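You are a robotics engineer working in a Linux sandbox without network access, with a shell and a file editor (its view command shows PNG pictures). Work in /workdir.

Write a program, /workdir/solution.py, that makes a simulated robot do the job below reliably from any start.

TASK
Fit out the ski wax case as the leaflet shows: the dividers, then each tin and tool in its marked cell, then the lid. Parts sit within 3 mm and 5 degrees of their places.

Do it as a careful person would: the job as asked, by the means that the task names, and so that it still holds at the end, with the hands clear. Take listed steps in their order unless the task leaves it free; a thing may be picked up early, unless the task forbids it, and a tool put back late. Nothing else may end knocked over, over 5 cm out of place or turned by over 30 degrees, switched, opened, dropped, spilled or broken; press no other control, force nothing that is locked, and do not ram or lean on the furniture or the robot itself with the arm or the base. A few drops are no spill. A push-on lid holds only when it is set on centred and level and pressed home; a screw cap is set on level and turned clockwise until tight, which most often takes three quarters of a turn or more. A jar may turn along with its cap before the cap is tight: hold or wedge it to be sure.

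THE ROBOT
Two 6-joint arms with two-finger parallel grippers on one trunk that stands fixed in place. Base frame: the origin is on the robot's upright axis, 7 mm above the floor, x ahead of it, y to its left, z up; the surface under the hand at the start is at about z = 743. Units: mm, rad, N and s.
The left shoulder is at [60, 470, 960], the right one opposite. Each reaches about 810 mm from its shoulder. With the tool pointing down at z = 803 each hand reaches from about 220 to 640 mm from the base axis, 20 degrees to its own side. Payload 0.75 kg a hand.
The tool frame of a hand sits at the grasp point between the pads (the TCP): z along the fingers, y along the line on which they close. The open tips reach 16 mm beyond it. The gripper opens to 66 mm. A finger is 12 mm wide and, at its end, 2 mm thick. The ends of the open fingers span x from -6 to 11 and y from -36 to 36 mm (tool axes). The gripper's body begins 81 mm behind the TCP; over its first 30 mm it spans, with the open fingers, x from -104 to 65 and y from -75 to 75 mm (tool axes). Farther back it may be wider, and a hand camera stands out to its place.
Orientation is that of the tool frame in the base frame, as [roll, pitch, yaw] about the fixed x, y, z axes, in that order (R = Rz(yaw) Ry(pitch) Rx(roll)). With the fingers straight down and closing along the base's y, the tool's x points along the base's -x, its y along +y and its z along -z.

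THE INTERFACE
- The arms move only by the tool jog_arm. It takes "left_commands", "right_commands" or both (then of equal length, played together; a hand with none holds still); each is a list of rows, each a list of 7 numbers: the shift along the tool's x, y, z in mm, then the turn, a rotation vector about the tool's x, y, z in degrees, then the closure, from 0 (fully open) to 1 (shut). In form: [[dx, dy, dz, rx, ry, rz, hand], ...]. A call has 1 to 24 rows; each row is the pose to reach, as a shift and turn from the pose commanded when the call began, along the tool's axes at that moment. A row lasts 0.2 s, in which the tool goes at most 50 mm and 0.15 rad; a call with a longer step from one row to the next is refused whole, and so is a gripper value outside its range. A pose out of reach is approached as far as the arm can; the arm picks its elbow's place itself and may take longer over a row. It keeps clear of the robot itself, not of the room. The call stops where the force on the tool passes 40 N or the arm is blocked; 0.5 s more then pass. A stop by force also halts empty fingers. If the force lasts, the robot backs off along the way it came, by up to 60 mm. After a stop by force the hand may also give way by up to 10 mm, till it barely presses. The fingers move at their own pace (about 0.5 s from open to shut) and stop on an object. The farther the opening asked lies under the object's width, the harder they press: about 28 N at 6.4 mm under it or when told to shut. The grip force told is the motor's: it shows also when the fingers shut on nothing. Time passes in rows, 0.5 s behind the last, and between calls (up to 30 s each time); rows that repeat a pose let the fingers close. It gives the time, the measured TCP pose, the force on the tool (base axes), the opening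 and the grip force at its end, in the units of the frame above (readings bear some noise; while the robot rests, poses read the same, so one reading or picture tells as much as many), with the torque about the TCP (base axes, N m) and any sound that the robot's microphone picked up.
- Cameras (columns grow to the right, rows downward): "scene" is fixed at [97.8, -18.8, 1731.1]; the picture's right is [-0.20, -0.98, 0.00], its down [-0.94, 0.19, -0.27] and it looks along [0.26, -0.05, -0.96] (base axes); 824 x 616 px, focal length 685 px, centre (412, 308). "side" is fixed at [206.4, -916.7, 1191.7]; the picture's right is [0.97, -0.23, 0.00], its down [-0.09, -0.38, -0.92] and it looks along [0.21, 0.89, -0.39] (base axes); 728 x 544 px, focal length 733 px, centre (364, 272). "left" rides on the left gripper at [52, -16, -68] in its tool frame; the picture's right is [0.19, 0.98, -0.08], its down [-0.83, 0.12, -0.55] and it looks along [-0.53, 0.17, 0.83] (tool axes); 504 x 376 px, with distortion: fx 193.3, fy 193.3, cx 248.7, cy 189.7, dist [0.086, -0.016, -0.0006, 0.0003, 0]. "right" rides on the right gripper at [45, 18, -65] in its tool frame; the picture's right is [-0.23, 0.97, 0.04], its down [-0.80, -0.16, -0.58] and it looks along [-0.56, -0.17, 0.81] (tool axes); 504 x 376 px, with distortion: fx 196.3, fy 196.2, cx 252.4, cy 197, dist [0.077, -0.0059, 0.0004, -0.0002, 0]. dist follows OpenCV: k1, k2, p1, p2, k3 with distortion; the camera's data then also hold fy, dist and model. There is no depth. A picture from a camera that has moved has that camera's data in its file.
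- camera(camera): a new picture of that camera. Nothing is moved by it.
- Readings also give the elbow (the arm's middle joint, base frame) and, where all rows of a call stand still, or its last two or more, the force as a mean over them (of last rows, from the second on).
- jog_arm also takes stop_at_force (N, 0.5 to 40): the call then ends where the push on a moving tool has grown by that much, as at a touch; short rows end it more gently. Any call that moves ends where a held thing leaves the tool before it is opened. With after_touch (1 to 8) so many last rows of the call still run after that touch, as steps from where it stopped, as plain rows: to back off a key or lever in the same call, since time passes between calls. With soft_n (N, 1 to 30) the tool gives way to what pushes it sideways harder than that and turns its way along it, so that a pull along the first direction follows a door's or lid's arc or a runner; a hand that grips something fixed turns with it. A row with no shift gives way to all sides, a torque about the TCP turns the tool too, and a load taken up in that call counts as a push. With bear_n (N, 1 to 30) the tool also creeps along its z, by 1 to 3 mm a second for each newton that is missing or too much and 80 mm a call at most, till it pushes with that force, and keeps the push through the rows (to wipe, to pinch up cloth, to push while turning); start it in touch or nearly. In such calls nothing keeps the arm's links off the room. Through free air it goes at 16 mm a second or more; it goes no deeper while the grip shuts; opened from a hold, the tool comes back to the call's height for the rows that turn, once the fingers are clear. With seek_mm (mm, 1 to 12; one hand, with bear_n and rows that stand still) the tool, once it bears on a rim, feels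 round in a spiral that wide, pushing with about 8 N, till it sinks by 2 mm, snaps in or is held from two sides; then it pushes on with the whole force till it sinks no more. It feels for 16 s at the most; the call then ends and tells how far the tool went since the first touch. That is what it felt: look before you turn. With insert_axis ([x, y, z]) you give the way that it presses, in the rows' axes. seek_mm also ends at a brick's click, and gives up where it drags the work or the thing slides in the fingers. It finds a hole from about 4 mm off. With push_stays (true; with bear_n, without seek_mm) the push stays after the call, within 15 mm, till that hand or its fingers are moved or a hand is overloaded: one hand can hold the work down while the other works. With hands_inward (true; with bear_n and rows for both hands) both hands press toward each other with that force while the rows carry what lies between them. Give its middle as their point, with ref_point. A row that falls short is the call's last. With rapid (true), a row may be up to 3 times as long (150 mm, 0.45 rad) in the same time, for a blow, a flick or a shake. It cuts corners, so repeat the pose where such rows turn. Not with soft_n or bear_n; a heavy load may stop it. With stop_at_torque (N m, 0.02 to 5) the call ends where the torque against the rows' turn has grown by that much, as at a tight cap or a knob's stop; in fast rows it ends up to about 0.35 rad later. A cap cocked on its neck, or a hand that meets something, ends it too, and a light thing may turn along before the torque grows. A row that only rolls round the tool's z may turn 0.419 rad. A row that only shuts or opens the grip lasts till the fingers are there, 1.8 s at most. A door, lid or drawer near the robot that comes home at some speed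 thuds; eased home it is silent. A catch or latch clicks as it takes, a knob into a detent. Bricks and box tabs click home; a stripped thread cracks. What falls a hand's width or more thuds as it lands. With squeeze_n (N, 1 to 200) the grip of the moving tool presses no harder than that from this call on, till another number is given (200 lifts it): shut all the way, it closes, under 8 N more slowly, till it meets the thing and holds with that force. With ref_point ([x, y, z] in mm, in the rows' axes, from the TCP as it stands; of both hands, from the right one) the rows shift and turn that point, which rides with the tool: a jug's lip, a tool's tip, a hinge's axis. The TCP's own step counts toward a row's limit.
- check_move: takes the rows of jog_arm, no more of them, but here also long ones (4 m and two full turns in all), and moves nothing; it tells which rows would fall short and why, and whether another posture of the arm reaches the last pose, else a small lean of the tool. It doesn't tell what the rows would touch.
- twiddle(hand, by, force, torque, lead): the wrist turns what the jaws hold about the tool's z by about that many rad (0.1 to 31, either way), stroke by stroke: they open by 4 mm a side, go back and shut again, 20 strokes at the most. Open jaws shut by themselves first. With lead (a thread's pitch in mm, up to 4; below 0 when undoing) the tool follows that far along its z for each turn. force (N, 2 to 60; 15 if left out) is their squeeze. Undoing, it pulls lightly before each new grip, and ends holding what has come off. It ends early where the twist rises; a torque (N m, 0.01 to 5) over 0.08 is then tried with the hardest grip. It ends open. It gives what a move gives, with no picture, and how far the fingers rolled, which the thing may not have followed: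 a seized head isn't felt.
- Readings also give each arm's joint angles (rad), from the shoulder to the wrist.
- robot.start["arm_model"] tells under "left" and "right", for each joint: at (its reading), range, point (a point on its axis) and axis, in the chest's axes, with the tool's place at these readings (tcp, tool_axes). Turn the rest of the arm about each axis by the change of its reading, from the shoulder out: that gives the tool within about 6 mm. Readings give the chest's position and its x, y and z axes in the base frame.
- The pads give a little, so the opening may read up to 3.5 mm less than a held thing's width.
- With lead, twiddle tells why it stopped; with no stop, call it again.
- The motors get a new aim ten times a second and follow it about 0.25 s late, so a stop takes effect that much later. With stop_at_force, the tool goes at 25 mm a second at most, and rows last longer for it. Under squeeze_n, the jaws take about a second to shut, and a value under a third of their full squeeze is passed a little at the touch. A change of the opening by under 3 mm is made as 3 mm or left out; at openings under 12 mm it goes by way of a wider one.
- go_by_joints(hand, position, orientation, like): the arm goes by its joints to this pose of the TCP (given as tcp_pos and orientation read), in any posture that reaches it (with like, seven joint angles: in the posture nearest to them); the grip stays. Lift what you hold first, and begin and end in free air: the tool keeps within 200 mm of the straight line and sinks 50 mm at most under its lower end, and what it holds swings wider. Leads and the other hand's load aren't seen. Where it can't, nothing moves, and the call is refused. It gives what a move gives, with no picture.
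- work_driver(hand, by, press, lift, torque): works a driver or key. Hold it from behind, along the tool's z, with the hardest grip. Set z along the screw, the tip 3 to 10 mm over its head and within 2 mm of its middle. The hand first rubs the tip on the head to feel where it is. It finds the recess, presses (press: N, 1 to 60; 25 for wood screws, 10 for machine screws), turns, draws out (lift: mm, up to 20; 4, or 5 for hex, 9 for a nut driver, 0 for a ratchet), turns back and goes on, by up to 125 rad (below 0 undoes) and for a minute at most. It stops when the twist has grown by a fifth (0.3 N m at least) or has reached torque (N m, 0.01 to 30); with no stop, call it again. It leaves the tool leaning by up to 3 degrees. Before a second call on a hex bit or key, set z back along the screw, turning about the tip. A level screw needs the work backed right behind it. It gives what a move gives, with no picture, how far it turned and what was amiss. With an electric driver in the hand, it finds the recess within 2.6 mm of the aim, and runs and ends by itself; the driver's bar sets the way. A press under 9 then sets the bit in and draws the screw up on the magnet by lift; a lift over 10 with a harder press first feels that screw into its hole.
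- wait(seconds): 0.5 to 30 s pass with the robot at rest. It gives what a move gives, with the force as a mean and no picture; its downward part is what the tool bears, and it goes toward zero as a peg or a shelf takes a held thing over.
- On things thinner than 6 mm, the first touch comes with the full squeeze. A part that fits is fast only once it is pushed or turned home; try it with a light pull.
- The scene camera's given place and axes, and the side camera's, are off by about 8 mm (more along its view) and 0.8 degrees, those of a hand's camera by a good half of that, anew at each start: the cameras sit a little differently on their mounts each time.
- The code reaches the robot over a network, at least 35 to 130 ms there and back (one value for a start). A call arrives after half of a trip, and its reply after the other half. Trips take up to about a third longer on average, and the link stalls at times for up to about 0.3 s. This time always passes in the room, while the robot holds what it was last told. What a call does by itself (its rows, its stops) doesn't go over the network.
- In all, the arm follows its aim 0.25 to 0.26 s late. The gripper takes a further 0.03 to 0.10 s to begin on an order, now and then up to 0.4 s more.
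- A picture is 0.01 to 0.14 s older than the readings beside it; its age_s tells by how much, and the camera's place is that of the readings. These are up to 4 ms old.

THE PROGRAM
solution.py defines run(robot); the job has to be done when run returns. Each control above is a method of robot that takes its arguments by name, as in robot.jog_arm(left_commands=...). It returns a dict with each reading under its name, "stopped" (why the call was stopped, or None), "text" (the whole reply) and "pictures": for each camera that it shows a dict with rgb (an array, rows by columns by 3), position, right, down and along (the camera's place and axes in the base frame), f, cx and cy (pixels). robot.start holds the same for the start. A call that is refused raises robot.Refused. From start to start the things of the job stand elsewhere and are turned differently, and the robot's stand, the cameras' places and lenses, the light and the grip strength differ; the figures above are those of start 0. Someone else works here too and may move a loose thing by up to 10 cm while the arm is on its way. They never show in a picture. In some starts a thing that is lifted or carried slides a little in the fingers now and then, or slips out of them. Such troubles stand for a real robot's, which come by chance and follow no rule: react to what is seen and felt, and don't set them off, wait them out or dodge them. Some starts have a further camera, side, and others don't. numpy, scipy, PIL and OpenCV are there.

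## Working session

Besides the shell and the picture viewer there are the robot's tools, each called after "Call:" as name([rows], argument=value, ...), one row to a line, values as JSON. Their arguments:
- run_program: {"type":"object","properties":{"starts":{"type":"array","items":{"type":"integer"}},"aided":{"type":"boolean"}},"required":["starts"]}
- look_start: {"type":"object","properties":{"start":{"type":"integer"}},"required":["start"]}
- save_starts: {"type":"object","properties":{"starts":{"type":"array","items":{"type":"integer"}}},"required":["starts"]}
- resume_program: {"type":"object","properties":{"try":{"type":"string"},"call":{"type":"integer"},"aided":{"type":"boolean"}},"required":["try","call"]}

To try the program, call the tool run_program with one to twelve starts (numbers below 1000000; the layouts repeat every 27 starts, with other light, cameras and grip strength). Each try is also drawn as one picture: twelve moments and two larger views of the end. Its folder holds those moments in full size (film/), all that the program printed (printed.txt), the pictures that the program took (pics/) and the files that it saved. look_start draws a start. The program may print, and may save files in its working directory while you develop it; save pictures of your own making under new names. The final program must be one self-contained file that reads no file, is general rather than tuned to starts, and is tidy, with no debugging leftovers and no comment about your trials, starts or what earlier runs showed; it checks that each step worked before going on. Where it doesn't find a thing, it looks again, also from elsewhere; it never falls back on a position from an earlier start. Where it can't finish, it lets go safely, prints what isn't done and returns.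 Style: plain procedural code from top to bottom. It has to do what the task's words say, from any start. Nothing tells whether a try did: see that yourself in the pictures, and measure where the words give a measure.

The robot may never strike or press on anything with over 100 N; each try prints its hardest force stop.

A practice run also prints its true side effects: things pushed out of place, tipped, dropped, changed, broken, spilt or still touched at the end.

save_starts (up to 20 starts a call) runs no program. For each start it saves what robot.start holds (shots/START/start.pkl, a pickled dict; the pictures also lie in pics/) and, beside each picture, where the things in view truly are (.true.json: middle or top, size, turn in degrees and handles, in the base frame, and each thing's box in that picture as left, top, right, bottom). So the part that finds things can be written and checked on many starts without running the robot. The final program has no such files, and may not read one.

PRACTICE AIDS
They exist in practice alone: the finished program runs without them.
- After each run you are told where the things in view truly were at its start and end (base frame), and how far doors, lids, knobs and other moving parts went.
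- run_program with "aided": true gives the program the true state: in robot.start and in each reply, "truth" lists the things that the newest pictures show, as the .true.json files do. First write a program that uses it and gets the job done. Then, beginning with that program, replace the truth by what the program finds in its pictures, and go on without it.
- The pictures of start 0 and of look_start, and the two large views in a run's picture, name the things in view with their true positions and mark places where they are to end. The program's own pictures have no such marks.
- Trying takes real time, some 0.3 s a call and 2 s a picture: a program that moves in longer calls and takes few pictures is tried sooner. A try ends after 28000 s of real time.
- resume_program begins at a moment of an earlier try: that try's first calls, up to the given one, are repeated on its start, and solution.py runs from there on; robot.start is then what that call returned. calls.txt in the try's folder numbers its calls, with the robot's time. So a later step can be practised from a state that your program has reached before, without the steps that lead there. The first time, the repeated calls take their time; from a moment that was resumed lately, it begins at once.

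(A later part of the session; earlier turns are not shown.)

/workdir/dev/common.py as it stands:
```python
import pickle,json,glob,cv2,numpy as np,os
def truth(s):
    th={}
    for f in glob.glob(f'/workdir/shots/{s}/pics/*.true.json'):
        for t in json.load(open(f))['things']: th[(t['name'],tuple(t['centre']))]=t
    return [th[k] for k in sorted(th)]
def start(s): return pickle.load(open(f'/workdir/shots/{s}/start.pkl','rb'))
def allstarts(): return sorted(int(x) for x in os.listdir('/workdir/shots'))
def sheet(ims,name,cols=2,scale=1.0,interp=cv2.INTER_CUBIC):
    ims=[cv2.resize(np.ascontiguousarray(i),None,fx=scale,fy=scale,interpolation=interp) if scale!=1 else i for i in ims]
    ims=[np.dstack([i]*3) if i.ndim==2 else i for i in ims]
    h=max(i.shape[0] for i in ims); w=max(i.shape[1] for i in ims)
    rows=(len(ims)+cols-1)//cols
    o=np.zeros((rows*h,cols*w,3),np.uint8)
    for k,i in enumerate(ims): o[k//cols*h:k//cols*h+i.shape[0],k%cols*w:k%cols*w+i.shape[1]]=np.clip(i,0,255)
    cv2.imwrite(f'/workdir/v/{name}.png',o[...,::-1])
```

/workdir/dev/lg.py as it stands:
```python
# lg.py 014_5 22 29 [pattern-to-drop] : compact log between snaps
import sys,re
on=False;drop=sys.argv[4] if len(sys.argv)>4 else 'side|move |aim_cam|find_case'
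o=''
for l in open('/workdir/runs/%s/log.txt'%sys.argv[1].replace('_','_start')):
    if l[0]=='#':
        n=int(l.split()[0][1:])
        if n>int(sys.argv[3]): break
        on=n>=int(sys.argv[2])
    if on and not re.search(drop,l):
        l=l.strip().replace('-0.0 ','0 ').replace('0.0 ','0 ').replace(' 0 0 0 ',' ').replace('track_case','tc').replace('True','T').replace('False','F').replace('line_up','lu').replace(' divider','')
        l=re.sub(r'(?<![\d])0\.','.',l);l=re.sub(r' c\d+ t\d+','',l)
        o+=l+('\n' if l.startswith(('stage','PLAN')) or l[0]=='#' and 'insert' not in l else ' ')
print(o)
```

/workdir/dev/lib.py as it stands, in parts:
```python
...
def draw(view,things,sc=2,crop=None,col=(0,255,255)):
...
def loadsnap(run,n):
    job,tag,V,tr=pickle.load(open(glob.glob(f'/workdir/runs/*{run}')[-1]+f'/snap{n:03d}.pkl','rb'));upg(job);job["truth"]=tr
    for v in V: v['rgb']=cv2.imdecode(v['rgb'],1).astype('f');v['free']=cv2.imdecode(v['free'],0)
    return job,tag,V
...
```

Call:
run_program(starts=[120,121,122,123,124,125,126,127,128,129,130,131], aided=true)

```text
start 120: the program ran to its end; ended at 1067 s after 702 calls; force stops 0; side effects: none; picture: runs/034_start120/film.png
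truly, at the start (base frame, mm): long divider middle [291.0, 226.0, 761.0], turned 92.0 degrees; short divider middle [366.0, 229.0, 761.0], turned 89.0 degrees; long divider middle [322.0, 212.0, 761.0], turned 93.0 degrees; short divider middle [426.0, 232.0, 761.0], turned 92.0 degrees; white wax tin middle [477.0, 270.0, 775.0], turned 151.0 degrees; green wax tin middle [593.0, 259.0, 767.0], turned -67.0 degrees; blue wax tin middle [541.0, 161.0, 775.0], turned -91.0 degrees; purple wax tin middle [523.0, 222.0, 775.0], turned 178.0 degrees; red wax tin middle [460.0, 221.0, 775.0], turned 138.0 degrees; yellow wax tin middle [522.0, 293.0, 775.0], turned 47.0 degrees; waxing cork middle [532.0, 57.0, 773.0], turned -88.0 degrees; black ski brush middle [536.0, -53.0, 773.0], turned -88.0 degrees; orange cleaner flask middle [352.0, -301.0, 775.0], turned -75.0 degrees; wax case lid middle [479.0, -229.0, 792.0], turned 92.0 degrees; ski wax case middle [385.0, -4.0, 764.0], turned -88.0 degrees; green project board middle [420.0, -3.0, 748.0], turned -88.0 degrees
truly, at the end (base frame, mm): long divider middle [365.0, -10.0, 767.0], turned -87.0 degrees; short divider middle [385.0, 33.0, 767.0], turned -177.0 degrees; long divider middle [410.0, -8.0, 767.0], turned -87.0 degrees; short divider middle [387.0, -12.0, 767.0], turned -177.0 degrees; white wax tin middle [428.0, 58.0, 781.0], turned 61.0 degrees; green wax tin middle [383.0, 56.0, 781.0], turned -97.0 degrees; blue wax tin middle [338.0, 54.0, 781.0], turned -89.0 degrees; purple wax tin middle [430.0, 13.0, 781.0], turned 164.0 degrees; red wax tin middle [386.0, 10.0, 781.0], turned 47.0 degrees; yellow wax tin middle [342.0, 8.0, 781.0], turned -71.0 degrees; waxing cork middle [434.0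, -51.0, 779.0], turned -87.0 degrees; black ski brush middle [345.0, -56.0, 779.0], turned -87.0 degrees; orange cleaner flask middle [389.0, -54.0, 781.0], turned -88.0 degrees; wax case lid middle [388.0, -9.0, 798.0], turned 93.0 degrees
The case is fitted out and closed.

start 121: the program ran to its end; ended at 992 s after 655 calls; force stops 0; side effects: none; picture: runs/034_start121/film.png
truly, at the start (base frame, mm): long divider middle [336.0, 224.0, 773.0], turned 99.0 degrees; short divider middle [424.0, 237.0, 773.0], turned 99.0 degrees; long divider middle [380.0, 230.0, 773.0], turned 99.0 degrees; short divider middle [453.0, 242.0, 773.0], turned 96.0 degrees; white wax tin middle [516.0, 186.0, 787.0], turned 14.0 degrees; green wax tin middle [520.0, 234.0, 787.0], turned 56.0 degrees; blue wax tin middle [661.0, 301.0, 779.0], turned 95.0 degrees; purple wax tin middle [586.0, 319.0, 787.0], turned 45.0 degrees; red wax tin middle [567.0, 270.0, 787.0], turned 59.0 degrees; yellow wax tin middle [524.0, 299.0, 787.0], turned -121.0 degrees; waxing cork middle [592.0, 83.0, 785.0], turned -81.0 degrees; black ski brush middle [608.0, -24.0, 785.0], turned -81.0 degrees; orange cleaner flask middle [415.0, -311.0, 788.0], turned 70.0 degrees; wax case lid middle [565.0, -249.0, 804.0], turned 13.0 degrees; ski wax case middle [454.0, 7.0, 776.0], turned -81.0 degrees; green project board middle [488.0, 12.0, 761.0], turned -81.0 degrees
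truly, at the end (base frame, mm): long divider middle [430.0, 4.0, 779.0], turned -81.0 degrees; short divider middle [453.0, 5.0, 779.0], turned -171.0 degrees; long divider middle [474.0, 11.0, 779.0], turned -81.0 degrees; short divider middle [446.0, 49.0, 779.0], turned -171.0 degrees; white wax tin middle [486.0, 78.0, 793.0], turned -47.0 degrees; green wax tin middle [442.0, 71.0, 793.0], turned 0.0 degrees; blue wax tin middle [398.0, 64.0, 793.0], turned 69.0 degrees; purple wax tin middle [494.0, 34.0, 793.0], turned -76.0 degrees; red wax tin middle [449.0, 28.0, 793.0], turned 43.0 degrees; yellow wax tin middle [406.0, 20.0, 793.0], turned 117.0 degrees; waxing cork middle [503.0, -29.0, 791.0], turned -81.0 degrees; black ski brush middle [416.0, -42.0, 791.0], turned -81.0 degrees; orange cleaner flask middle [459.0, -37.0, 793.0], turned 99.0 degrees; wax case lid middle [452.0, 7.0, 810.0], turned 99.0 degrees
The case is fitted out and closed.

start 122: the program ran to its end; ended at 1162 s after 712 calls; force stops 0; side effects: none; picture: runs/034_start122/film.png
truly, at the start (base frame, mm): long divider middle [280.0, 126.0, 774.0], turned 99.0 degrees; short divider middle [368.0, 140.0, 774.0], turned 99.0 degrees; long divider middle [324.0, 133.0, 774.0], turned 99.0 degrees; short divider middle [412.0, 147.0, 774.0], turned 99.0 degrees; white wax tin middle [512.0, 219.0, 788.0], turned -100.0 degrees; green wax tin middle [458.0, 207.0, 788.0], turned 132.0 degrees; blue wax tin middle [596.0, 222.0, 780.0], turned 44.0 degrees; purple wax tin middle [468.0, 133.0, 788.0], turned 90.0 degrees; red wax tin middle [488.0, 88.0, 788.0], turned -88.0 degrees; yellow wax tin middle [545.0, 179.0, 788.0], turned -112.0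 degrees; waxing cork middle [536.0, -14.0, 786.0], turned -81.0 degrees; black ski brush middle [553.0, -121.0, 786.0], turned -81.0 degrees; orange cleaner flask middle [276.0, -208.0, 785.0], turned -72.0 degrees; wax case lid middle [516.0, -368.0, 805.0], turned 75.0 degrees; ski wax case middle [398.0, -90.0, 777.0], turned -81.0 degrees; green project board middle [433.0, -85.0, 762.0], turned -81.0 degrees
truly, at the end (base frame, mm): long divider middle [420.0, -87.0, 780.0], turned -81.0 degrees; short divider middle [392.0, -49.0, 780.0], turned 9.0 degrees; long divider middle [376.0, -93.0, 780.0], turned -81.0 degrees; short divider middle [399.0, -93.0, 780.0], turned -171.0 degrees; white wax tin middle [432.0, -20.0, 794.0], turned -144.0 degrees; green wax tin middle [388.0, -27.0, 794.0], turned 177.0 degrees; blue wax tin middle [344.0, -34.0, 794.0], turned 29.0 degrees; purple wax tin middle [439.0, -64.0, 794.0], turned 105.0 degrees; red wax tin middle [394.0, -70.0, 794.0], turned 115.0 degrees; yellow wax tin middle [351.0, -77.0, 794.0], turned -141.0 degrees; waxing cork middle [450.0, -128.0, 792.0], turned -81.0 degrees; black ski brush middle [363.0, -140.0, 792.0], turned 99.0 degrees; orange cleaner flask middle [405.0, -134.0, 794.0], turned -81.0 degrees; wax case lid middle [400.0, -90.0, 811.0], turned 99.0 degrees
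The case is fitted out and closed.

start 123: the program ran to its end; ended at 1184 s after 779 calls; force stops 0; side effects: none; picture: runs/034_start123/film.png
truly, at the start (base frame, mm): long divider middle [366.0, 261.0, 777.0], turned 83.0 degrees; short divider middle [469.0, 244.0, 777.0], turned 86.0 degrees; long divider middle [410.0, 255.0, 777.0], turned 83.0 degrees; short divider middle [499.0, 244.0, 777.0], turned -97.0 degrees; white wax tin middle [552.0, 285.0, 791.0], turned 114.0 degrees; green wax tin middle [592.0, 245.0, 791.0], turned 18.0 degrees; blue wax tin middle [597.0, 150.0, 791.0], turned 146.0 degrees; purple wax tin middle [537.0, 192.0, 791.0], turned -33.0 degrees; red wax tin middle [616.0, 294.0, 791.0], turned 179.0 degrees; yellow wax tin middle [669.0, 250.0, 783.0], turned -101.0 degrees; waxing cork middle [574.0, 54.0, 789.0], turned -97.0 degrees; black ski brush middle [560.0, -54.0, 789.0], turned -97.0 degrees; orange cleaner flask middle [276.0, -193.0, 791.0], turned -84.0 degrees; wax case lid middle [453.0, -274.0, 808.0], turned 49.0 degrees; ski wax case middle [420.0, 19.0, 780.0], turned -97.0 degrees; green project board middle [454.0, 14.0, 765.0], turned -97.0 degrees
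truly, at the end (base frame, mm): long divider middle [396.0, 21.0, 783.0], turned -97.0 degrees; short divider middle [418.0, 15.0, 783.0], turned 173.0 degrees; long divider middle [440.0, 15.0, 783.0], turned -97.0 degrees; short divider middle [424.0, 59.0, 783.0], turned -7.0 degrees; white wax tin middle [469.0, 76.0, 797.0], turned 97.0 degrees; green wax tin middle [425.0, 83.0, 797.0], turned -43.0 degrees; blue wax tin middle [381.0, 87.0, 797.0], turned 146.0 degrees; purple wax tin middle [464.0, 31.0, 797.0], turned -93.0 degrees; red wax tin middle [421.0, 38.0, 797.0], turned -88.0 degrees; yellow wax tin middle [375.0, 42.0, 797.0], turned -41.0 degrees; waxing cork middle [456.0, -33.0, 795.0], turned 83.0 degrees; black ski brush middle [369.0, -21.0, 795.0], turned -97.0 degrees; orange cleaner flask middle [412.0, -27.0, 797.0], turned -97.0 degrees; wax case lid middle [419.0, 17.0, 814.0], turned 83.0 degrees
The case is fitted out and closed.

start 124: the program ran to its end; ended at 1513 s after 742 calls; force stops 0; side effects: none; picture: runs/034_start124/film.png
truly, at the start (base frame, mm): long divider middle [339.0, 246.0, 776.0], turned 103.0 degrees; short divider middle [413.0, 276.0, 776.0], turned 96.0 degrees; long divider middle [379.0, 256.0, 776.0], turned 103.0 degrees; short divider middle [460.0, 275.0, 776.0], turned 103.0 degrees; white wax tin middle [608.0, 376.0, 781.0], turned 44.0 degrees; green wax tin middle [482.0, 340.0, 789.0], turned -80.0 degrees; blue wax tin middle [513.0, 283.0, 789.0], turned -63.0 degrees; purple wax tin middle [581.0, 248.0, 789.0], turned 50.0 degrees; red wax tin middle [520.0, 224.0, 789.0], turned -137.0 degrees; yellow wax tin middle [541.0, 349.0, 789.0], turned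 -65.0 degrees; waxing cork middle [588.0, 133.0, 787.0], turned -77.0 degrees; black ski brush middle [611.0, 34.0, 787.0], turned -77.0 degrees; orange cleaner flask middle [460.0, -245.0, 789.0], turned -167.0 degrees; wax case lid middle [586.0, -147.0, 804.0], turned -161.0 degrees; ski wax case middle [464.0, 52.0, 778.0], turned -77.0 degrees; green project board middle [496.0, 60.0, 764.0], turned -77.0 degrees
truly, at the end (base frame, mm): long divider middle [442.0, 48.0, 781.0], turned -77.0 degrees; short divider middle [462.0, 51.0, 781.0], turned -167.0 degrees; long divider middle [482.0, 58.0, 781.0], turned -77.0 degrees; short divider middle [453.0, 91.0, 781.0], turned -167.0 degrees; white wax tin middle [488.0, 121.0, 794.0], turned 11.0 degrees; green wax tin middle [448.0, 111.0, 794.0], turned -63.0 degrees; blue wax tin middle [407.0, 101.0, 794.0], turned -30.0 degrees; purple wax tin middle [497.0, 81.0, 794.0], turned 9.0 degrees; red wax tin middle [458.0, 71.0, 794.0], turned -180.0 degrees; yellow wax tin middle [419.0, 60.0, 794.0], turned -170.0 degrees; waxing cork middle [512.0, 23.0, 792.0], turned -77.0 degrees; black ski brush middle [407.0, 159.0, 798.0], turned 29.0 degrees; orange cleaner flask middle [460.0, -245.0, 789.0], turned -167.0 degrees; wax case lid middle [586.0, -147.0, 804.0], turned -161.0 degrees
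Not in place: brush, flask, lid.

start 125: the program ran to its end; ended at 1002 s after 672 calls; force stops 0; side effects: none; picture: runs/034_start125/film.png
truly, at the start (base frame, mm): long divider middle [365.0, 221.0, 762.0], turned 103.0 degrees; short divider middle [448.0, 241.0, 762.0], turned 103.0 degrees; long divider middle [407.0, 231.0, 762.0], turned 103.0 degrees; short divider middle [473.0, 251.0, 762.0], turned 108.0 degrees; white wax tin middle [604.0, 187.0, 776.0], turned -97.0 degrees; green wax tin middle [644.0, 314.0, 768.0], turned -46.0 degrees; blue wax tin middle [579.0, 271.0, 776.0], turned 11.0 degrees; purple wax tin middle [545.0, 309.0, 776.0], turned -124.0 degrees; red wax tin middle [557.0, 173.0, 776.0], turned -109.0 degrees; yellow wax tin middle [511.0, 265.0, 776.0], turned 173.0 degrees; waxing cork middle [622.0, 107.0, 774.0], turned -77.0 degrees; black ski brush middle [646.0, 6.0, 774.0], turned -77.0 degrees; orange cleaner flask middle [463.0, -228.0, 776.0], turned 35.0 degrees; wax case lid middle [628.0, -224.0, 792.0], turned -179.0 degrees; ski wax case middle [496.0, 23.0, 765.0], turned -77.0 degrees; green project board middle [528.0, 31.0, 750.0], turned -77.0 degrees
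truly, at the end (base frame, mm): long divider middle [477.0, 14.0, 768.0], turned -76.0 degrees; short divider middle [499.0, 17.0, 768.0], turned 14.0 degrees; long divider middle [519.0, 25.0, 768.0], turned -76.0 degrees; short divider middle [489.0, 58.0, 768.0], turned 14.0 degrees; white wax tin middle [524.0, 89.0, 781.0], turned -145.0 degrees; green wax tin middle [483.0, 79.0, 781.0], turned -76.0 degrees; blue wax tin middle [442.0, 68.0, 781.0], turned 53.0 degrees; purple wax tin middle [535.0, 47.0, 781.0], turned -107.0 degrees; red wax tin middle [493.0, 38.0, 781.0], turned -108.0 degrees; yellow wax tin middle [452.0, 28.0, 781.0], turned 158.0 degrees; waxing cork middle [550.0, -12.0, 779.0], turned -77.0 degrees; black ski brush middle [467.0, -33.0, 779.0], turned -76.0 degrees; orange cleaner flask middle [507.0, -24.0, 782.0], turned -75.0 degrees; wax case lid middle [499.0, 19.0, 797.0], turned -76.0 degrees
The case is fitted out and closed.

start 126: the program ran to its end; ended at 998 s after 648 calls; force stops 0; side effects: none; picture: runs/034_start126/film.png
truly, at the start (base frame, mm): long divider middle [306.0, 161.0, 765.0], turned 95.0 degrees; short divider middle [392.0, 169.0, 765.0], turned 95.0 degrees; long divider middle [349.0, 165.0, 765.0], turned 95.0 degrees; short divider middle [435.0, 173.0, 765.0], turned 95.0 degrees; white wax tin middle [480.0, 237.0, 779.0], turned -171.0 degrees; green wax tin middle [667.0, 204.0, 771.0], turned 13.0 degrees; blue wax tin middle [553.0, 112.0, 779.0], turned 115.0 degrees; purple wax tin middle [542.0, 226.0, 779.0], turned 164.0 degrees; red wax tin middle [475.0, 159.0, 779.0], turned -16.0 degrees; yellow wax tin middle [499.0, 95.0, 779.0], turned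 -130.0 degrees; waxing cork middle [546.0, 9.0, 777.0], turned -85.0 degrees; black ski brush middle [555.0, -96.0, 777.0], turned -85.0 degrees; orange cleaner flask middle [314.0, -224.0, 779.0], turned 144.0 degrees; wax case lid middle [493.0, -281.0, 795.0], turned -64.0 degrees; ski wax case middle [407.0, -56.0, 768.0], turned -85.0 degrees; green project board middle [441.0, -53.0, 753.0], turned -85.0 degrees
truly, at the end (base frame, mm): long divider middle [386.0, -58.0, 771.0], turned -84.0 degrees; short divider middle [403.0, -15.0, 771.0], turned -174.0 degrees; long divider middle [429.0, -54.0, 771.0], turned -84.0 degrees; short divider middle [407.0, -58.0, 771.0], turned 5.0 degrees; white wax tin middle [443.0, 11.0, 784.0], turned -169.0 degrees; green wax tin middle [403.0, 6.0, 784.0], turned 81.0 degrees; blue wax tin middle [359.0, 2.0, 784.0], turned 87.0 degrees; purple wax tin middle [447.0, -32.0, 784.0], turned 89.0 degrees; red wax tin middle [404.0, -36.0, 784.0], turned -17.0 degrees; yellow wax tin middle [362.0, -41.0, 784.0], turned -128.0 degrees; waxing cork middle [454.0, -94.0, 782.0], turned -84.0 degrees; black ski brush middle [368.0, -103.0, 782.0], turned 96.0 degrees; orange cleaner flask middle [410.0, -99.0, 785.0], turned 96.0 degrees; wax case lid middle [408.0, -55.0, 801.0], turned -84.0 degrees
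The case is fitted out and closed.

start 127: the program ran to its end; ended at 1023 s after 675 calls; force stops 0; side effects: none; picture: runs/034_start127/film.png
truly, at the start (base frame, mm): long divider middle [273.0, 218.0, 777.0], turned 93.0 degrees; short divider middle [361.0, 223.0, 777.0], turned 93.0 degrees; long divider middle [317.0, 221.0, 777.0], turned 93.0 degrees; short divider middle [405.0, 225.0, 777.0], turned 93.0 degrees; white wax tin middle [453.0, 205.0, 791.0], turned -169.0 degrees; green wax tin middle [632.0, 255.0, 783.0], turned -126.0 degrees; blue wax tin middle [442.0, 159.0, 791.0], turned -5.0 degrees; purple wax tin middle [522.0, 227.0, 791.0], turned -134.0 degrees; red wax tin middle [462.0, 257.0, 791.0], turned 56.0 degrees; yellow wax tin middle [514.0, 145.0, 791.0], turned 123.0 degrees; waxing cork middle [512.0, 55.0, 789.0], turned -87.0 degrees; black ski brush middle [517.0, -52.0, 789.0], turned -87.0 degrees; orange cleaner flask middle [285.0, -218.0, 792.0], turned -99.0 degrees; wax case lid middle [427.0, -272.0, 808.0], turned -176.0 degrees; ski wax case middle [368.0, -6.0, 780.0], turned -87.0 degrees; green project board middle [402.0, -4.0, 765.0], turned -87.0 degrees
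truly, at the end (base frame, mm): long divider middle [344.0, -7.0, 783.0], turned -87.0 degrees; short divider middle [364.0, 36.0, 783.0], turned -177.0 degrees; long divider middle [388.0, -4.0, 783.0], turned -87.0 degrees; short divider middle [366.0, -8.0, 783.0], turned -177.0 degrees; white wax tin middle [406.0, 60.0, 797.0], turned -140.0 degrees; green wax tin middle [364.0, 58.0, 797.0], turned -24.0 degrees; blue wax tin middle [318.0, 56.0, 797.0], turned 9.0 degrees; purple wax tin middle [409.0, 18.0, 797.0], turned -166.0 degrees; red wax tin middle [366.0, 14.0, 797.0], turned -45.0 degrees; yellow wax tin middle [321.0, 12.0, 797.0], turned 138.0 degrees; waxing cork middle [415.0, -47.0, 795.0], turned -87.0 degrees; black ski brush middle [326.0, -53.0, 795.0], turned -86.0 degrees; orange cleaner flask middle [368.0, -49.0, 797.0], turned -86.0 degrees; wax case lid middle [366.0, -6.0, 814.0], turned -87.0 degrees
The case is fitted out and closed.

start 128: the program ran to its end; ended at 1238 s after 742 calls; force stops 0; side effects: none; picture: runs/034_start128/film.png
truly, at the start (base frame, mm): long divider middle [301.0, 51.0, 764.0], turned 85.0 degrees; short divider middle [390.0, 44.0, 764.0], turned 85.0 degrees; long divider middle [323.0, 39.0, 764.0], turned 82.0 degrees; short divider middle [434.0, 40.0, 764.0], turned -73.0 degrees; white wax tin middle [466.0, 101.0, 777.0], turned 103.0 degrees; green wax tin middle [490.0, 41.0, 777.0], turned -27.0 degrees; blue wax tin middle [547.0, 10.0, 777.0], turned 147.0 degrees; purple wax tin middle [599.0, 44.0, 770.0], turned -102.0 degrees; red wax tin middle [512.0, -60.0, 777.0], turned -127.0 degrees; yellow wax tin middle [542.0, 85.0, 777.0], turned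 -53.0 degrees; waxing cork middle [518.0, -147.0, 775.0], turned -95.0 degrees; black ski brush middle [508.0, -256.0, 775.0], turned -95.0 degrees; orange cleaner flask middle [289.0, -384.0, 778.0], turned -158.0 degrees; wax case lid middle [425.0, -497.0, 794.0], turned 128.0 degrees; ski wax case middle [365.0, -188.0, 767.0], turned -95.0 degrees; green project board middle [399.0, -191.0, 751.0], turned -95.0 degrees
truly, at the end (base frame, mm): long divider middle [386.0, -188.0, 769.0], turned -94.0 degrees; short divider middle [368.0, -145.0, 769.0], turned -5.0 degrees; long divider middle [342.0, -185.0, 769.0], turned -94.0 degrees; short divider middle [364.0, -190.0, 769.0], turned -4.0 degrees; white wax tin middle [413.0, -127.0, 783.0], turned 74.0 degrees; green wax tin middle [368.0, -123.0, 783.0], turned -87.0 degrees; blue wax tin middle [324.0, -118.0, 783.0], turned 148.0 degrees; purple wax tin middle [410.0, -170.0, 783.0], turned 172.0 degrees; red wax tin middle [366.0, -167.0, 783.0], turned -96.0 degrees; yellow wax tin middle [321.0, -164.0, 783.0], turned -100.0 degrees; waxing cork middle [405.0, -235.0, 781.0], turned -94.0 degrees; black ski brush middle [316.0, -229.0, 781.0], turned -95.0 degrees; orange cleaner flask middle [360.0, -231.0, 784.0], turned -94.0 degrees; wax case lid middle [365.0, -187.0, 800.0], turned 86.0 degrees
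The case is fitted out and closed.

start 129: the program ran to its end; ended at 1243 s after 783 calls; force stops 0; side effects: none; picture: runs/034_start129/film.png
truly, at the start (base frame, mm): long divider middle [280.0, 190.0, 771.0], turned 120.0 degrees; short divider middle [353.0, 232.0, 771.0], turned 120.0 degrees; long divider middle [316.0, 211.0, 771.0], turned 120.0 degrees; short divider middle [374.0, 250.0, 771.0], turned 121.0 degrees; white wax tin middle [454.0, 291.0, 785.0], turned -138.0 degrees; green wax tin middle [520.0, 257.0, 785.0], turned 17.0 degrees; blue wax tin middle [519.0, 380.0, 768.0], turned 125.0 degrees; purple wax tin middle [392.0, 323.0, 785.0], turned -92.0 degrees; red wax tin middle [569.0, 381.0, 777.0], turned 125.0 degrees; yellow wax tin middle [447.0, 228.0, 785.0], turned -24.0 degrees; waxing cork middle [556.0, 154.0, 783.0], turned -60.0 degrees; black ski brush middle [608.0, 65.0, 783.0], turned -60.0 degrees; orange cleaner flask middle [512.0, -274.0, 785.0], turned 27.0 degrees; wax case lid middle [653.0, -200.0, 801.0], turned -44.0 degrees; ski wax case middle [460.0, 39.0, 774.0], turned -60.0 degrees; green project board middle [488.0, 55.0, 760.0], turned -60.0 degrees
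truly, at the end (base frame, mm): long divider middle [474.0, 51.0, 777.0], turned -60.0 degrees; short divider middle [436.0, 75.0, 777.0], turned -150.0 degrees; long divider middle [437.0, 30.0, 777.0], turned -60.0 degrees; short divider middle [457.0, 38.0, 777.0], turned -150.0 degrees; white wax tin middle [463.0, 114.0, 790.0], turned -153.0 degrees; green wax tin middle [425.0, 94.0, 790.0], turned 45.0 degrees; blue wax tin middle [389.0, 72.0, 790.0], turned 84.0 degrees; purple wax tin middle [484.0, 78.0, 790.0], turned -121.0 degrees; red wax tin middle [447.0, 56.0, 790.0], turned 171.0 degrees; yellow wax tin middle [409.0, 36.0, 790.0], turned -23.0 degrees; waxing cork middle [513.0, 26.0, 788.0], turned -61.0 degrees; black ski brush middle [440.0, -17.0, 788.0], turned -60.0 degrees; orange cleaner flask middle [476.0, 4.0, 791.0], turned -60.0 degrees; wax case lid middle [456.0, 40.0, 806.0], turned -60.0 degrees
The case is fitted out and closed.

start 130: the program ran to its end; ended at 1053 s after 657 calls; force stops 0; side effects: none; picture: runs/034_start130/film.png
truly, at the start (base frame, mm): long divider middle [267.0, 163.0, 769.0], turned 88.0 degrees; short divider middle [351.0, 161.0, 769.0], turned -114.0 degrees; long divider middle [309.0, 162.0, 769.0], turned 88.0 degrees; short divider middle [394.0, 160.0, 769.0], turned 88.0 degrees; white wax tin middle [512.0, 68.0, 782.0], turned -135.0 degrees; green wax tin middle [449.0, 208.0, 782.0], turned -103.0 degrees; blue wax tin middle [515.0, 221.0, 782.0], turned -92.0 degrees; purple wax tin middle [577.0, 189.0, 775.0], turned -140.0 degrees; red wax tin middle [439.0, 142.0, 782.0], turned -135.0 degrees; yellow wax tin middle [412.0, 70.0, 782.0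], turned 174.0 degrees; waxing cork middle [483.0, -13.0, 781.0], turned -92.0 degrees; black ski brush middle [480.0, -116.0, 781.0], turned -92.0 degrees; orange cleaner flask middle [267.0, -243.0, 783.0], turned 165.0 degrees; wax case lid middle [433.0, -340.0, 798.0], turned 64.0 degrees; ski wax case middle [341.0, -60.0, 772.0], turned -92.0 degrees; green project board middle [374.0, -61.0, 757.0], turned -92.0 degrees
truly, at the end (base frame, mm): long divider middle [319.0, -60.0, 775.0], turned -92.0 degrees; short divider middle [340.0, -63.0, 775.0], turned 178.0 degrees; long divider middle [361.0, -61.0, 775.0], turned -92.0 degrees; short divider middle [341.0, -21.0, 775.0], turned 178.0 degrees; white wax tin middle [384.0, 0.0, 788.0], turned -151.0 degrees; green wax tin middle [342.0, 0.0, 788.0], turned -88.0 degrees; blue wax tin middle [298.0, 2.0, 788.0], turned -86.0 degrees; purple wax tin middle [383.0, -42.0, 788.0], turned 145.0 degrees; red wax tin middle [342.0, -42.0, 788.0], turned 137.0 degrees; yellow wax tin middle [298.0, -41.0, 788.0], turned 162.0 degrees; waxing cork middle [382.0, -104.0, 786.0], turned 89.0 degrees; black ski brush middle [297.0, -102.0, 786.0], turned -91.0 degrees; orange cleaner flask middle [339.0, -102.0, 789.0], turned 88.0 degrees; wax case lid middle [340.0, -61.0, 804.0], turned 89.0 degrees
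The case is fitted out and closed.

start 131: the program ran to its end; ended at 1048 s after 673 calls; force stops 0; side effects: none; picture: runs/034_start131/film.png
truly, at the start (base frame, mm): long divider middle [251.0, 270.0, 775.0], turned 103.0 degrees; short divider middle [318.0, 289.0, 775.0], turned 103.0 degrees; long divider middle [290.0, 290.0, 775.0], turned 103.0 degrees; short divider middle [361.0, 301.0, 775.0], turned 104.0 degrees; white wax tin middle [388.0, 377.0, 788.0], turned -109.0 degrees; green wax tin middle [452.0, 374.0, 788.0], turned -104.0 degrees; blue wax tin middle [576.0, 377.0, 780.0], turned -126.0 degrees; purple wax tin middle [465.0, 270.0, 788.0], turned 8.0 degrees; red wax tin middle [483.0, 315.0, 788.0], turned 179.0 degrees; yellow wax tin middle [420.0, 221.0, 788.0], turned 60.0 degrees; waxing cork middle [503.0, 154.0, 786.0], turned -77.0 degrees; black ski brush middle [526.0, 53.0, 786.0], turned -77.0 degrees; orange cleaner flask middle [312.0, -111.0, 788.0], turned -60.0 degrees; wax case lid middle [507.0, -147.0, 804.0], turned -173.0 degrees; ski wax case middle [377.0, 73.0, 777.0], turned -77.0 degrees; green project board middle [409.0, 80.0, 763.0], turned -77.0 degrees
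truly, at the end (base frame, mm): long divider middle [358.0, 67.0, 780.0], turned -78.0 degrees; short divider middle [379.0, 69.0, 780.0], turned -168.0 degrees; long divider middle [399.0, 76.0, 780.0], turned -78.0 degrees; short divider middle [370.0, 110.0, 780.0], turned -168.0 degrees; white wax tin middle [406.0, 139.0, 793.0], turned -151.0 degrees; green wax tin middle [365.0, 130.0, 793.0], turned -100.0 degrees; blue wax tin middle [324.0, 121.0, 793.0], turned 161.0 degrees; purple wax tin middle [415.0, 98.0, 793.0], turned 50.0 degrees; red wax tin middle [374.0, 90.0, 793.0], turned 102.0 degrees; yellow wax tin middle [334.0, 80.0, 793.0], turned -28.0 degrees; waxing cork middle [429.0, 40.0, 791.0], turned -78.0 degrees; black ski brush middle [346.0, 21.0, 791.0], turned -77.0 degrees; orange cleaner flask middle [388.0, 30.0, 794.0], turned 103.0 degrees; wax case lid middle [378.0, 71.0, 809.0], turned -78.0 degrees
The case is fitted out and closed.
```

```bash
cd /workdir/dev; python sm.py 034; python score.py 034
```

```text
120: cal19/0.66 lon lon~ lon sho~ sho~~~ whi gre!UNSEATED#60 gre!UNSEATED#63 blu pur red yel cor bru fla lid~ | 1066s 19min
121: cal20/0.71 lon lon lon sho sho whi gre blu pur{2,-4,-1°} red yel cor bru*(16){2,-2,-6°} bru fla lid{1,6,1°} | 991s 17min
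122: cal20/0.65 lon lon lon sho~ sho* sho whi gre blu pur yel red* red cor bru fla lid | 1161s 21min
123: cal20/0.75 lon lon~~ lon sho sho~~{0,-0,-4°}~ whi gre blu pur!UNSEATED#76 pur!UNSEATED#79 red yel bru cor*(11) cor fla lid~ | 1183s 21min
124: cal18/0.53cal20/0.52 lon lon~~~ lon sho sho<stuck>{0,0,-8°} whi gre blu pur red yel cor bru*(10)<STOPPED><LOST> NOPLAN NOPLAN NOPLAN bru*(18) bru*(20){-4,2,1°} | 1512s 25min
125: cal20/0.66 lon lon lon sho sho whi gre blu pur red yel cor bru*(19){2,-3,-10°} bru fla lid~~ | 1002s 18min
126: cal20/0.77 lon lon lon sho sho* sho{1,4,5°} whi gre blu pur red yel cor bru fla lid | 998s 17min
127: cal18/0.51 lon lon lon sho sho~~ whi gre blu pur red yel cor bru fla lid | 1023s 18min
128: cal20/0.75 lon lon sho~ sho whi!UNSEATED#45 whi!UNSEATED#48 gre blu red yel* yel pur* pur cor bru fla lid | 1238s 22min
129: cal20/0.73 lon lon lon sho~~ sho whi?#45 whi gre blu*(9) blu~ pur yel red* red cor bru fla{1,-0,-4°} lid | 1242s 21min
130: cal20/0.68 lon lon lon sho sho whi gre blu?#57 blu pur red yel cor bru fla lid | 1053s 18min
131: cal20/0.68 lon lon~ lon~~ sho~ sho whi gre blu pur red yel cor bru fla lid | 1048s 19min
120 case moves: 2 | | lon0.4 lon0.7 sho0.3 sho0.2 whi0.7 gre1.1 blu1.6 pur0.8 red0.4 yel0.7 cor0.4 bru0.4 fla0.4 lid1.0
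121 case moves: 0 | green #022:30/0° | lon1.2 lon1.0 sho0.5 sho0.5 whi0.9 gre1.1 blu1.3 pur0.2 red1.4 yel0.2 cor0.7 bru0.7 fla1.5 lid1.4
122 case moves: 0 | | lon1.2 lon1.0 sho0.5 sho0.5 whi0.9 gre1.1 blu1.3 pur0.8 yel1.5 red2.2 cor1.2 bru1.1 fla1.0 lid1.0
123 case moves: 1 | | lon0.4 lon0.4 sho1.0 sho0.4 whi1.3 gre1.5 blu0.4 pur1.1 red1.0 yel1.2 bru0.9 cor1.5 fla0.8 lid1.4
124 case moves: 1 | | lon0.4 lon0.4 sho0.3 sho0.9 whi1.2 gre0.6 blu1.3 pur1.9 red0.4 yel2.1 cor1.2 TILT black ski brush 90
125 case moves: 2 | blue w#049:59/0° | lon0.9 lon0.3 sho1.0 sho0.4 whi1.1 gre0.5 blu1.2 pur1.3 red0.5 yel0.4 cor0.8 bru1.1 fla2.8 lid1.4
126 case moves: 0 | | lon0.6 lon0.6 sho1.2 sho1.6 whi1.7 gre1.5 blu1.0 pur2.2 red2.5 yel1.4 cor1.6 bru1.6 fla2.5 lid1.0
127 case moves: 0 | | lon0.2 lon0.9 sho1.1 sho0.9 whi1.0 gre1.7 blu1.7 pur2.7 red1.4 yel1.3 cor2.9 bru1.8 fla0.9 lid0.0
128 case moves: 1 | | lon0.7 lon0.6 sho1.3 sho1.0 whi1.9 gre1.1 blu0.9 red0.7 yel0.6 pur0.2 cor1.3 bru1.5 fla0.9 lid1.4
129 case moves: 2 | white #045:61/0° | lon0.8 lon0.7 sho0.3 sho0.7 whi1.0 gre0.8 blu0.4 pur0.5 yel1.2 red0.9 cor1.0 bru0.5 fla1.2 lid1.0
130 case moves: 0 | blue w#057:59/0° blue w#058:35/0° | lon0.3 lon0.8 sho0.6 sho0.8 whi1.9 gre0.4 blu2.0 pur2.1 red1.5 yel0.4 cor1.4 bru0.8 fla1.4 lid0.0
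131 case moves: 1 | | lon0.6 lon0.9 sho1.0 sho0.9 whi1.7 gre1.4 blu1.3 pur1.5 red1.7 yel0.1 cor1.4 bru0.6 fla0.3 lid1.0
```

```bash
cd /workdir/dev; grep -n -E 'LOST|^PLAN' ../runs/034_start124/log.txt | tail -8 | cut -c1-150; n=$(grep -B30 LOST ../runs/034_start124/log.txt | grep '^#' | tail -1 | cut -d' ' -f1 | tr -d '#'); echo $n; python lg.py 034_124 $((n-2)) 200 'move|side|track|aim_c|closer' | cut -c1-330
```

```text
470:PLAN (cork left 2.40 1 43.18 24.00 0.00 [-13.8 0.0 15.0])
512:PLAN (brush left 9.75 2 47.18 40.00 0.00 [24.9 0.0 9.0])
525:LOST brush [592.0 28.1 104.8]
542:PLAN None
559:PLAN None
576:PLAN None
593:PLAN (brush right 17.70 2 53.18 40.00 0.00 [13.8 0.0 15.0])
603:PLAN (brush left 19.90 2 60.08 90.00 -90.00 [20.3 9.6 0.0])
100
#98 survey (.73 .62 .68)
PLAN (brush left 9.75 2 47.18 40.00 .00 [24.9 0 9.0])
refine brush 1 .73 1.00 1.00 [.4 -1.4 -3.8] -4.12 #99 pick brush T
refine brush 1 .71 1.00 1.00 [.3 .4 -.8] -4.89 #100 last look T
gripped 32.20 33.18 [1.4 -1.8 -.2 0 0 .0] STOPPED jog_arm stopped in row 5 (left hand): the held thing left the tool; the commanded pose is now the measured one TEXT stopped in row 5 (left hand): the held thing left the tool; the commanded pose is now the measured one LOST brush [592.0 28.1 104.8] find_case .75 [-.5 -.3 -.0] #10
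PLAN None
find_case .74 [-.5 -.3 .0] #109 survey (.27 .62 .69)
PLAN None
find_case .75 [-.5 -.3 .0] #117 survey (.32 .64 .68)
PLAN None
find_case .74 [-.5 -.3 -.0] #125 survey (.34 .63 .69)
PLAN (brush right 17.70 2 53.18 40.00 .00 [13.8 0 15.0])
refine brush 50 .77 1.00 1.00 [12.1 6.2 11.9] .15 #133 pick brush T
find_case .74 [-.5 -.3 -.0] #134 survey (.67 .64 .70)
refine brush 2 .74 1.00 1.00 [.8 1.7 -.6] -.36 #135 ends brush () ()
PLAN (brush left 19.90 2 60.08 90.00 -90.00 [20.3 9.6 .0])
refine brush 2 .70 1.00 1.00 [-3.4 -.4 3.0] 2.58 #136 pick brush T
refine brush 2 .54 1.00 1.00 [-1.2 -.1 -1.5] 1.24 #137 last look T
gripped 45.20 46.08 [3.1 .7 2.3 0 0 .0] held (.47 .53 .60 .14 .24 .21 .55 .40 .35 .55 .55 .30 .41 .35 .29 .38 .27 .13) [-3.6 .9 1.5 0 .6 .1] 45.20 #138 down brush
held (.77 .73 .72) [.3 0 -.3 0 .3 .2] 45.20 #139 down brush
refine brush 2 .78 1.00 .97 [1.1 -1.2 -.1] .69 find_case .75 [-.5 -.3 -.0] #140 survey (.68 .66 .71)
END 742 1512.60 1557.49 255.26 
```

```bash
cd /workdir/dev; cat > t86.py <<'E'
import lib
from lib import *
ims=[]
for n in (101,102,109,133,134,140):
    job,tag,V=loadsnap('034_start124',n);th=job['parts'][11]
    print(n,tag,th['match'],th['setbacks'],None if th['T'] is None else th['T'][:3,3],[(t['centre'],t['yaw'],t['tilt']) for t in job['truth'] if 'brush' in t['name']])
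    v=V[0];ths=[th] if th['T'] is not None else []
    ims.append(draw(v,ths,3,([600,20,20],605,451)) if v['dist'] is None else draw(v,ths,1.2))
sheet(ims,'a',3)
E
python t86.py; grep -E '^#1(0[1-9]|1[0-6]) ' ../runs/034_start124/log.txt
```

```text
101 survey 0.3310811311837319 1 [576.529  -6.802  23.042] [([597.0, 6.0, 798.0], 36.0, 90)]
102 closer 0.2939106386928805 1 [576.529  -6.802  23.042] [([597.0, 6.0, 798.0], 36.0, 90)]
109 survey 0.2665092658375149 4 [576.821  -7.861  23.042] [([597.0, 6.0, 798.0], 36.0, 90)]
133 pick brush 0.27331466717680974 10 [583.473   0.092  34.911] [([597.0, 6.0, 798.0], 36.0, 90)]
134 survey 0.6702264501137868 11 [583.473   0.092  34.911] [([597.0, 6.0, 798.0], 36.0, 90)]
140 survey 0.6769581751056508 12 [389.914 146.407  35.461] [([407.0, 159.0, 798.0], 29.0, 90)]
#101 c593 t969 survey (0.33 0.63 0.69)
#102 c596 t982 closer brush 0.29
#103 c601 t1002 closer brush 0.28
#104 c603 t1009 closer brush 0
#105 c605 t1019 closer brush 0
#106 c608 t1033 closer brush 0
#107 c613 t1056 closer brush 0
#108 c616 t1069 closer brush 0
#109 c619 t1080 survey (0.27 0.62 0.69)
#110 c622 t1093 closer brush 0.30
#111 c627 t1113 closer brush 0.30
#112 c629 t1120 closer brush 0.31
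#113 c631 t1130 closer brush 0
#114 c634 t1144 closer brush 0
#115 c639 t1167 closer brush 0
#116 c642 t1180 closer brush 0
```

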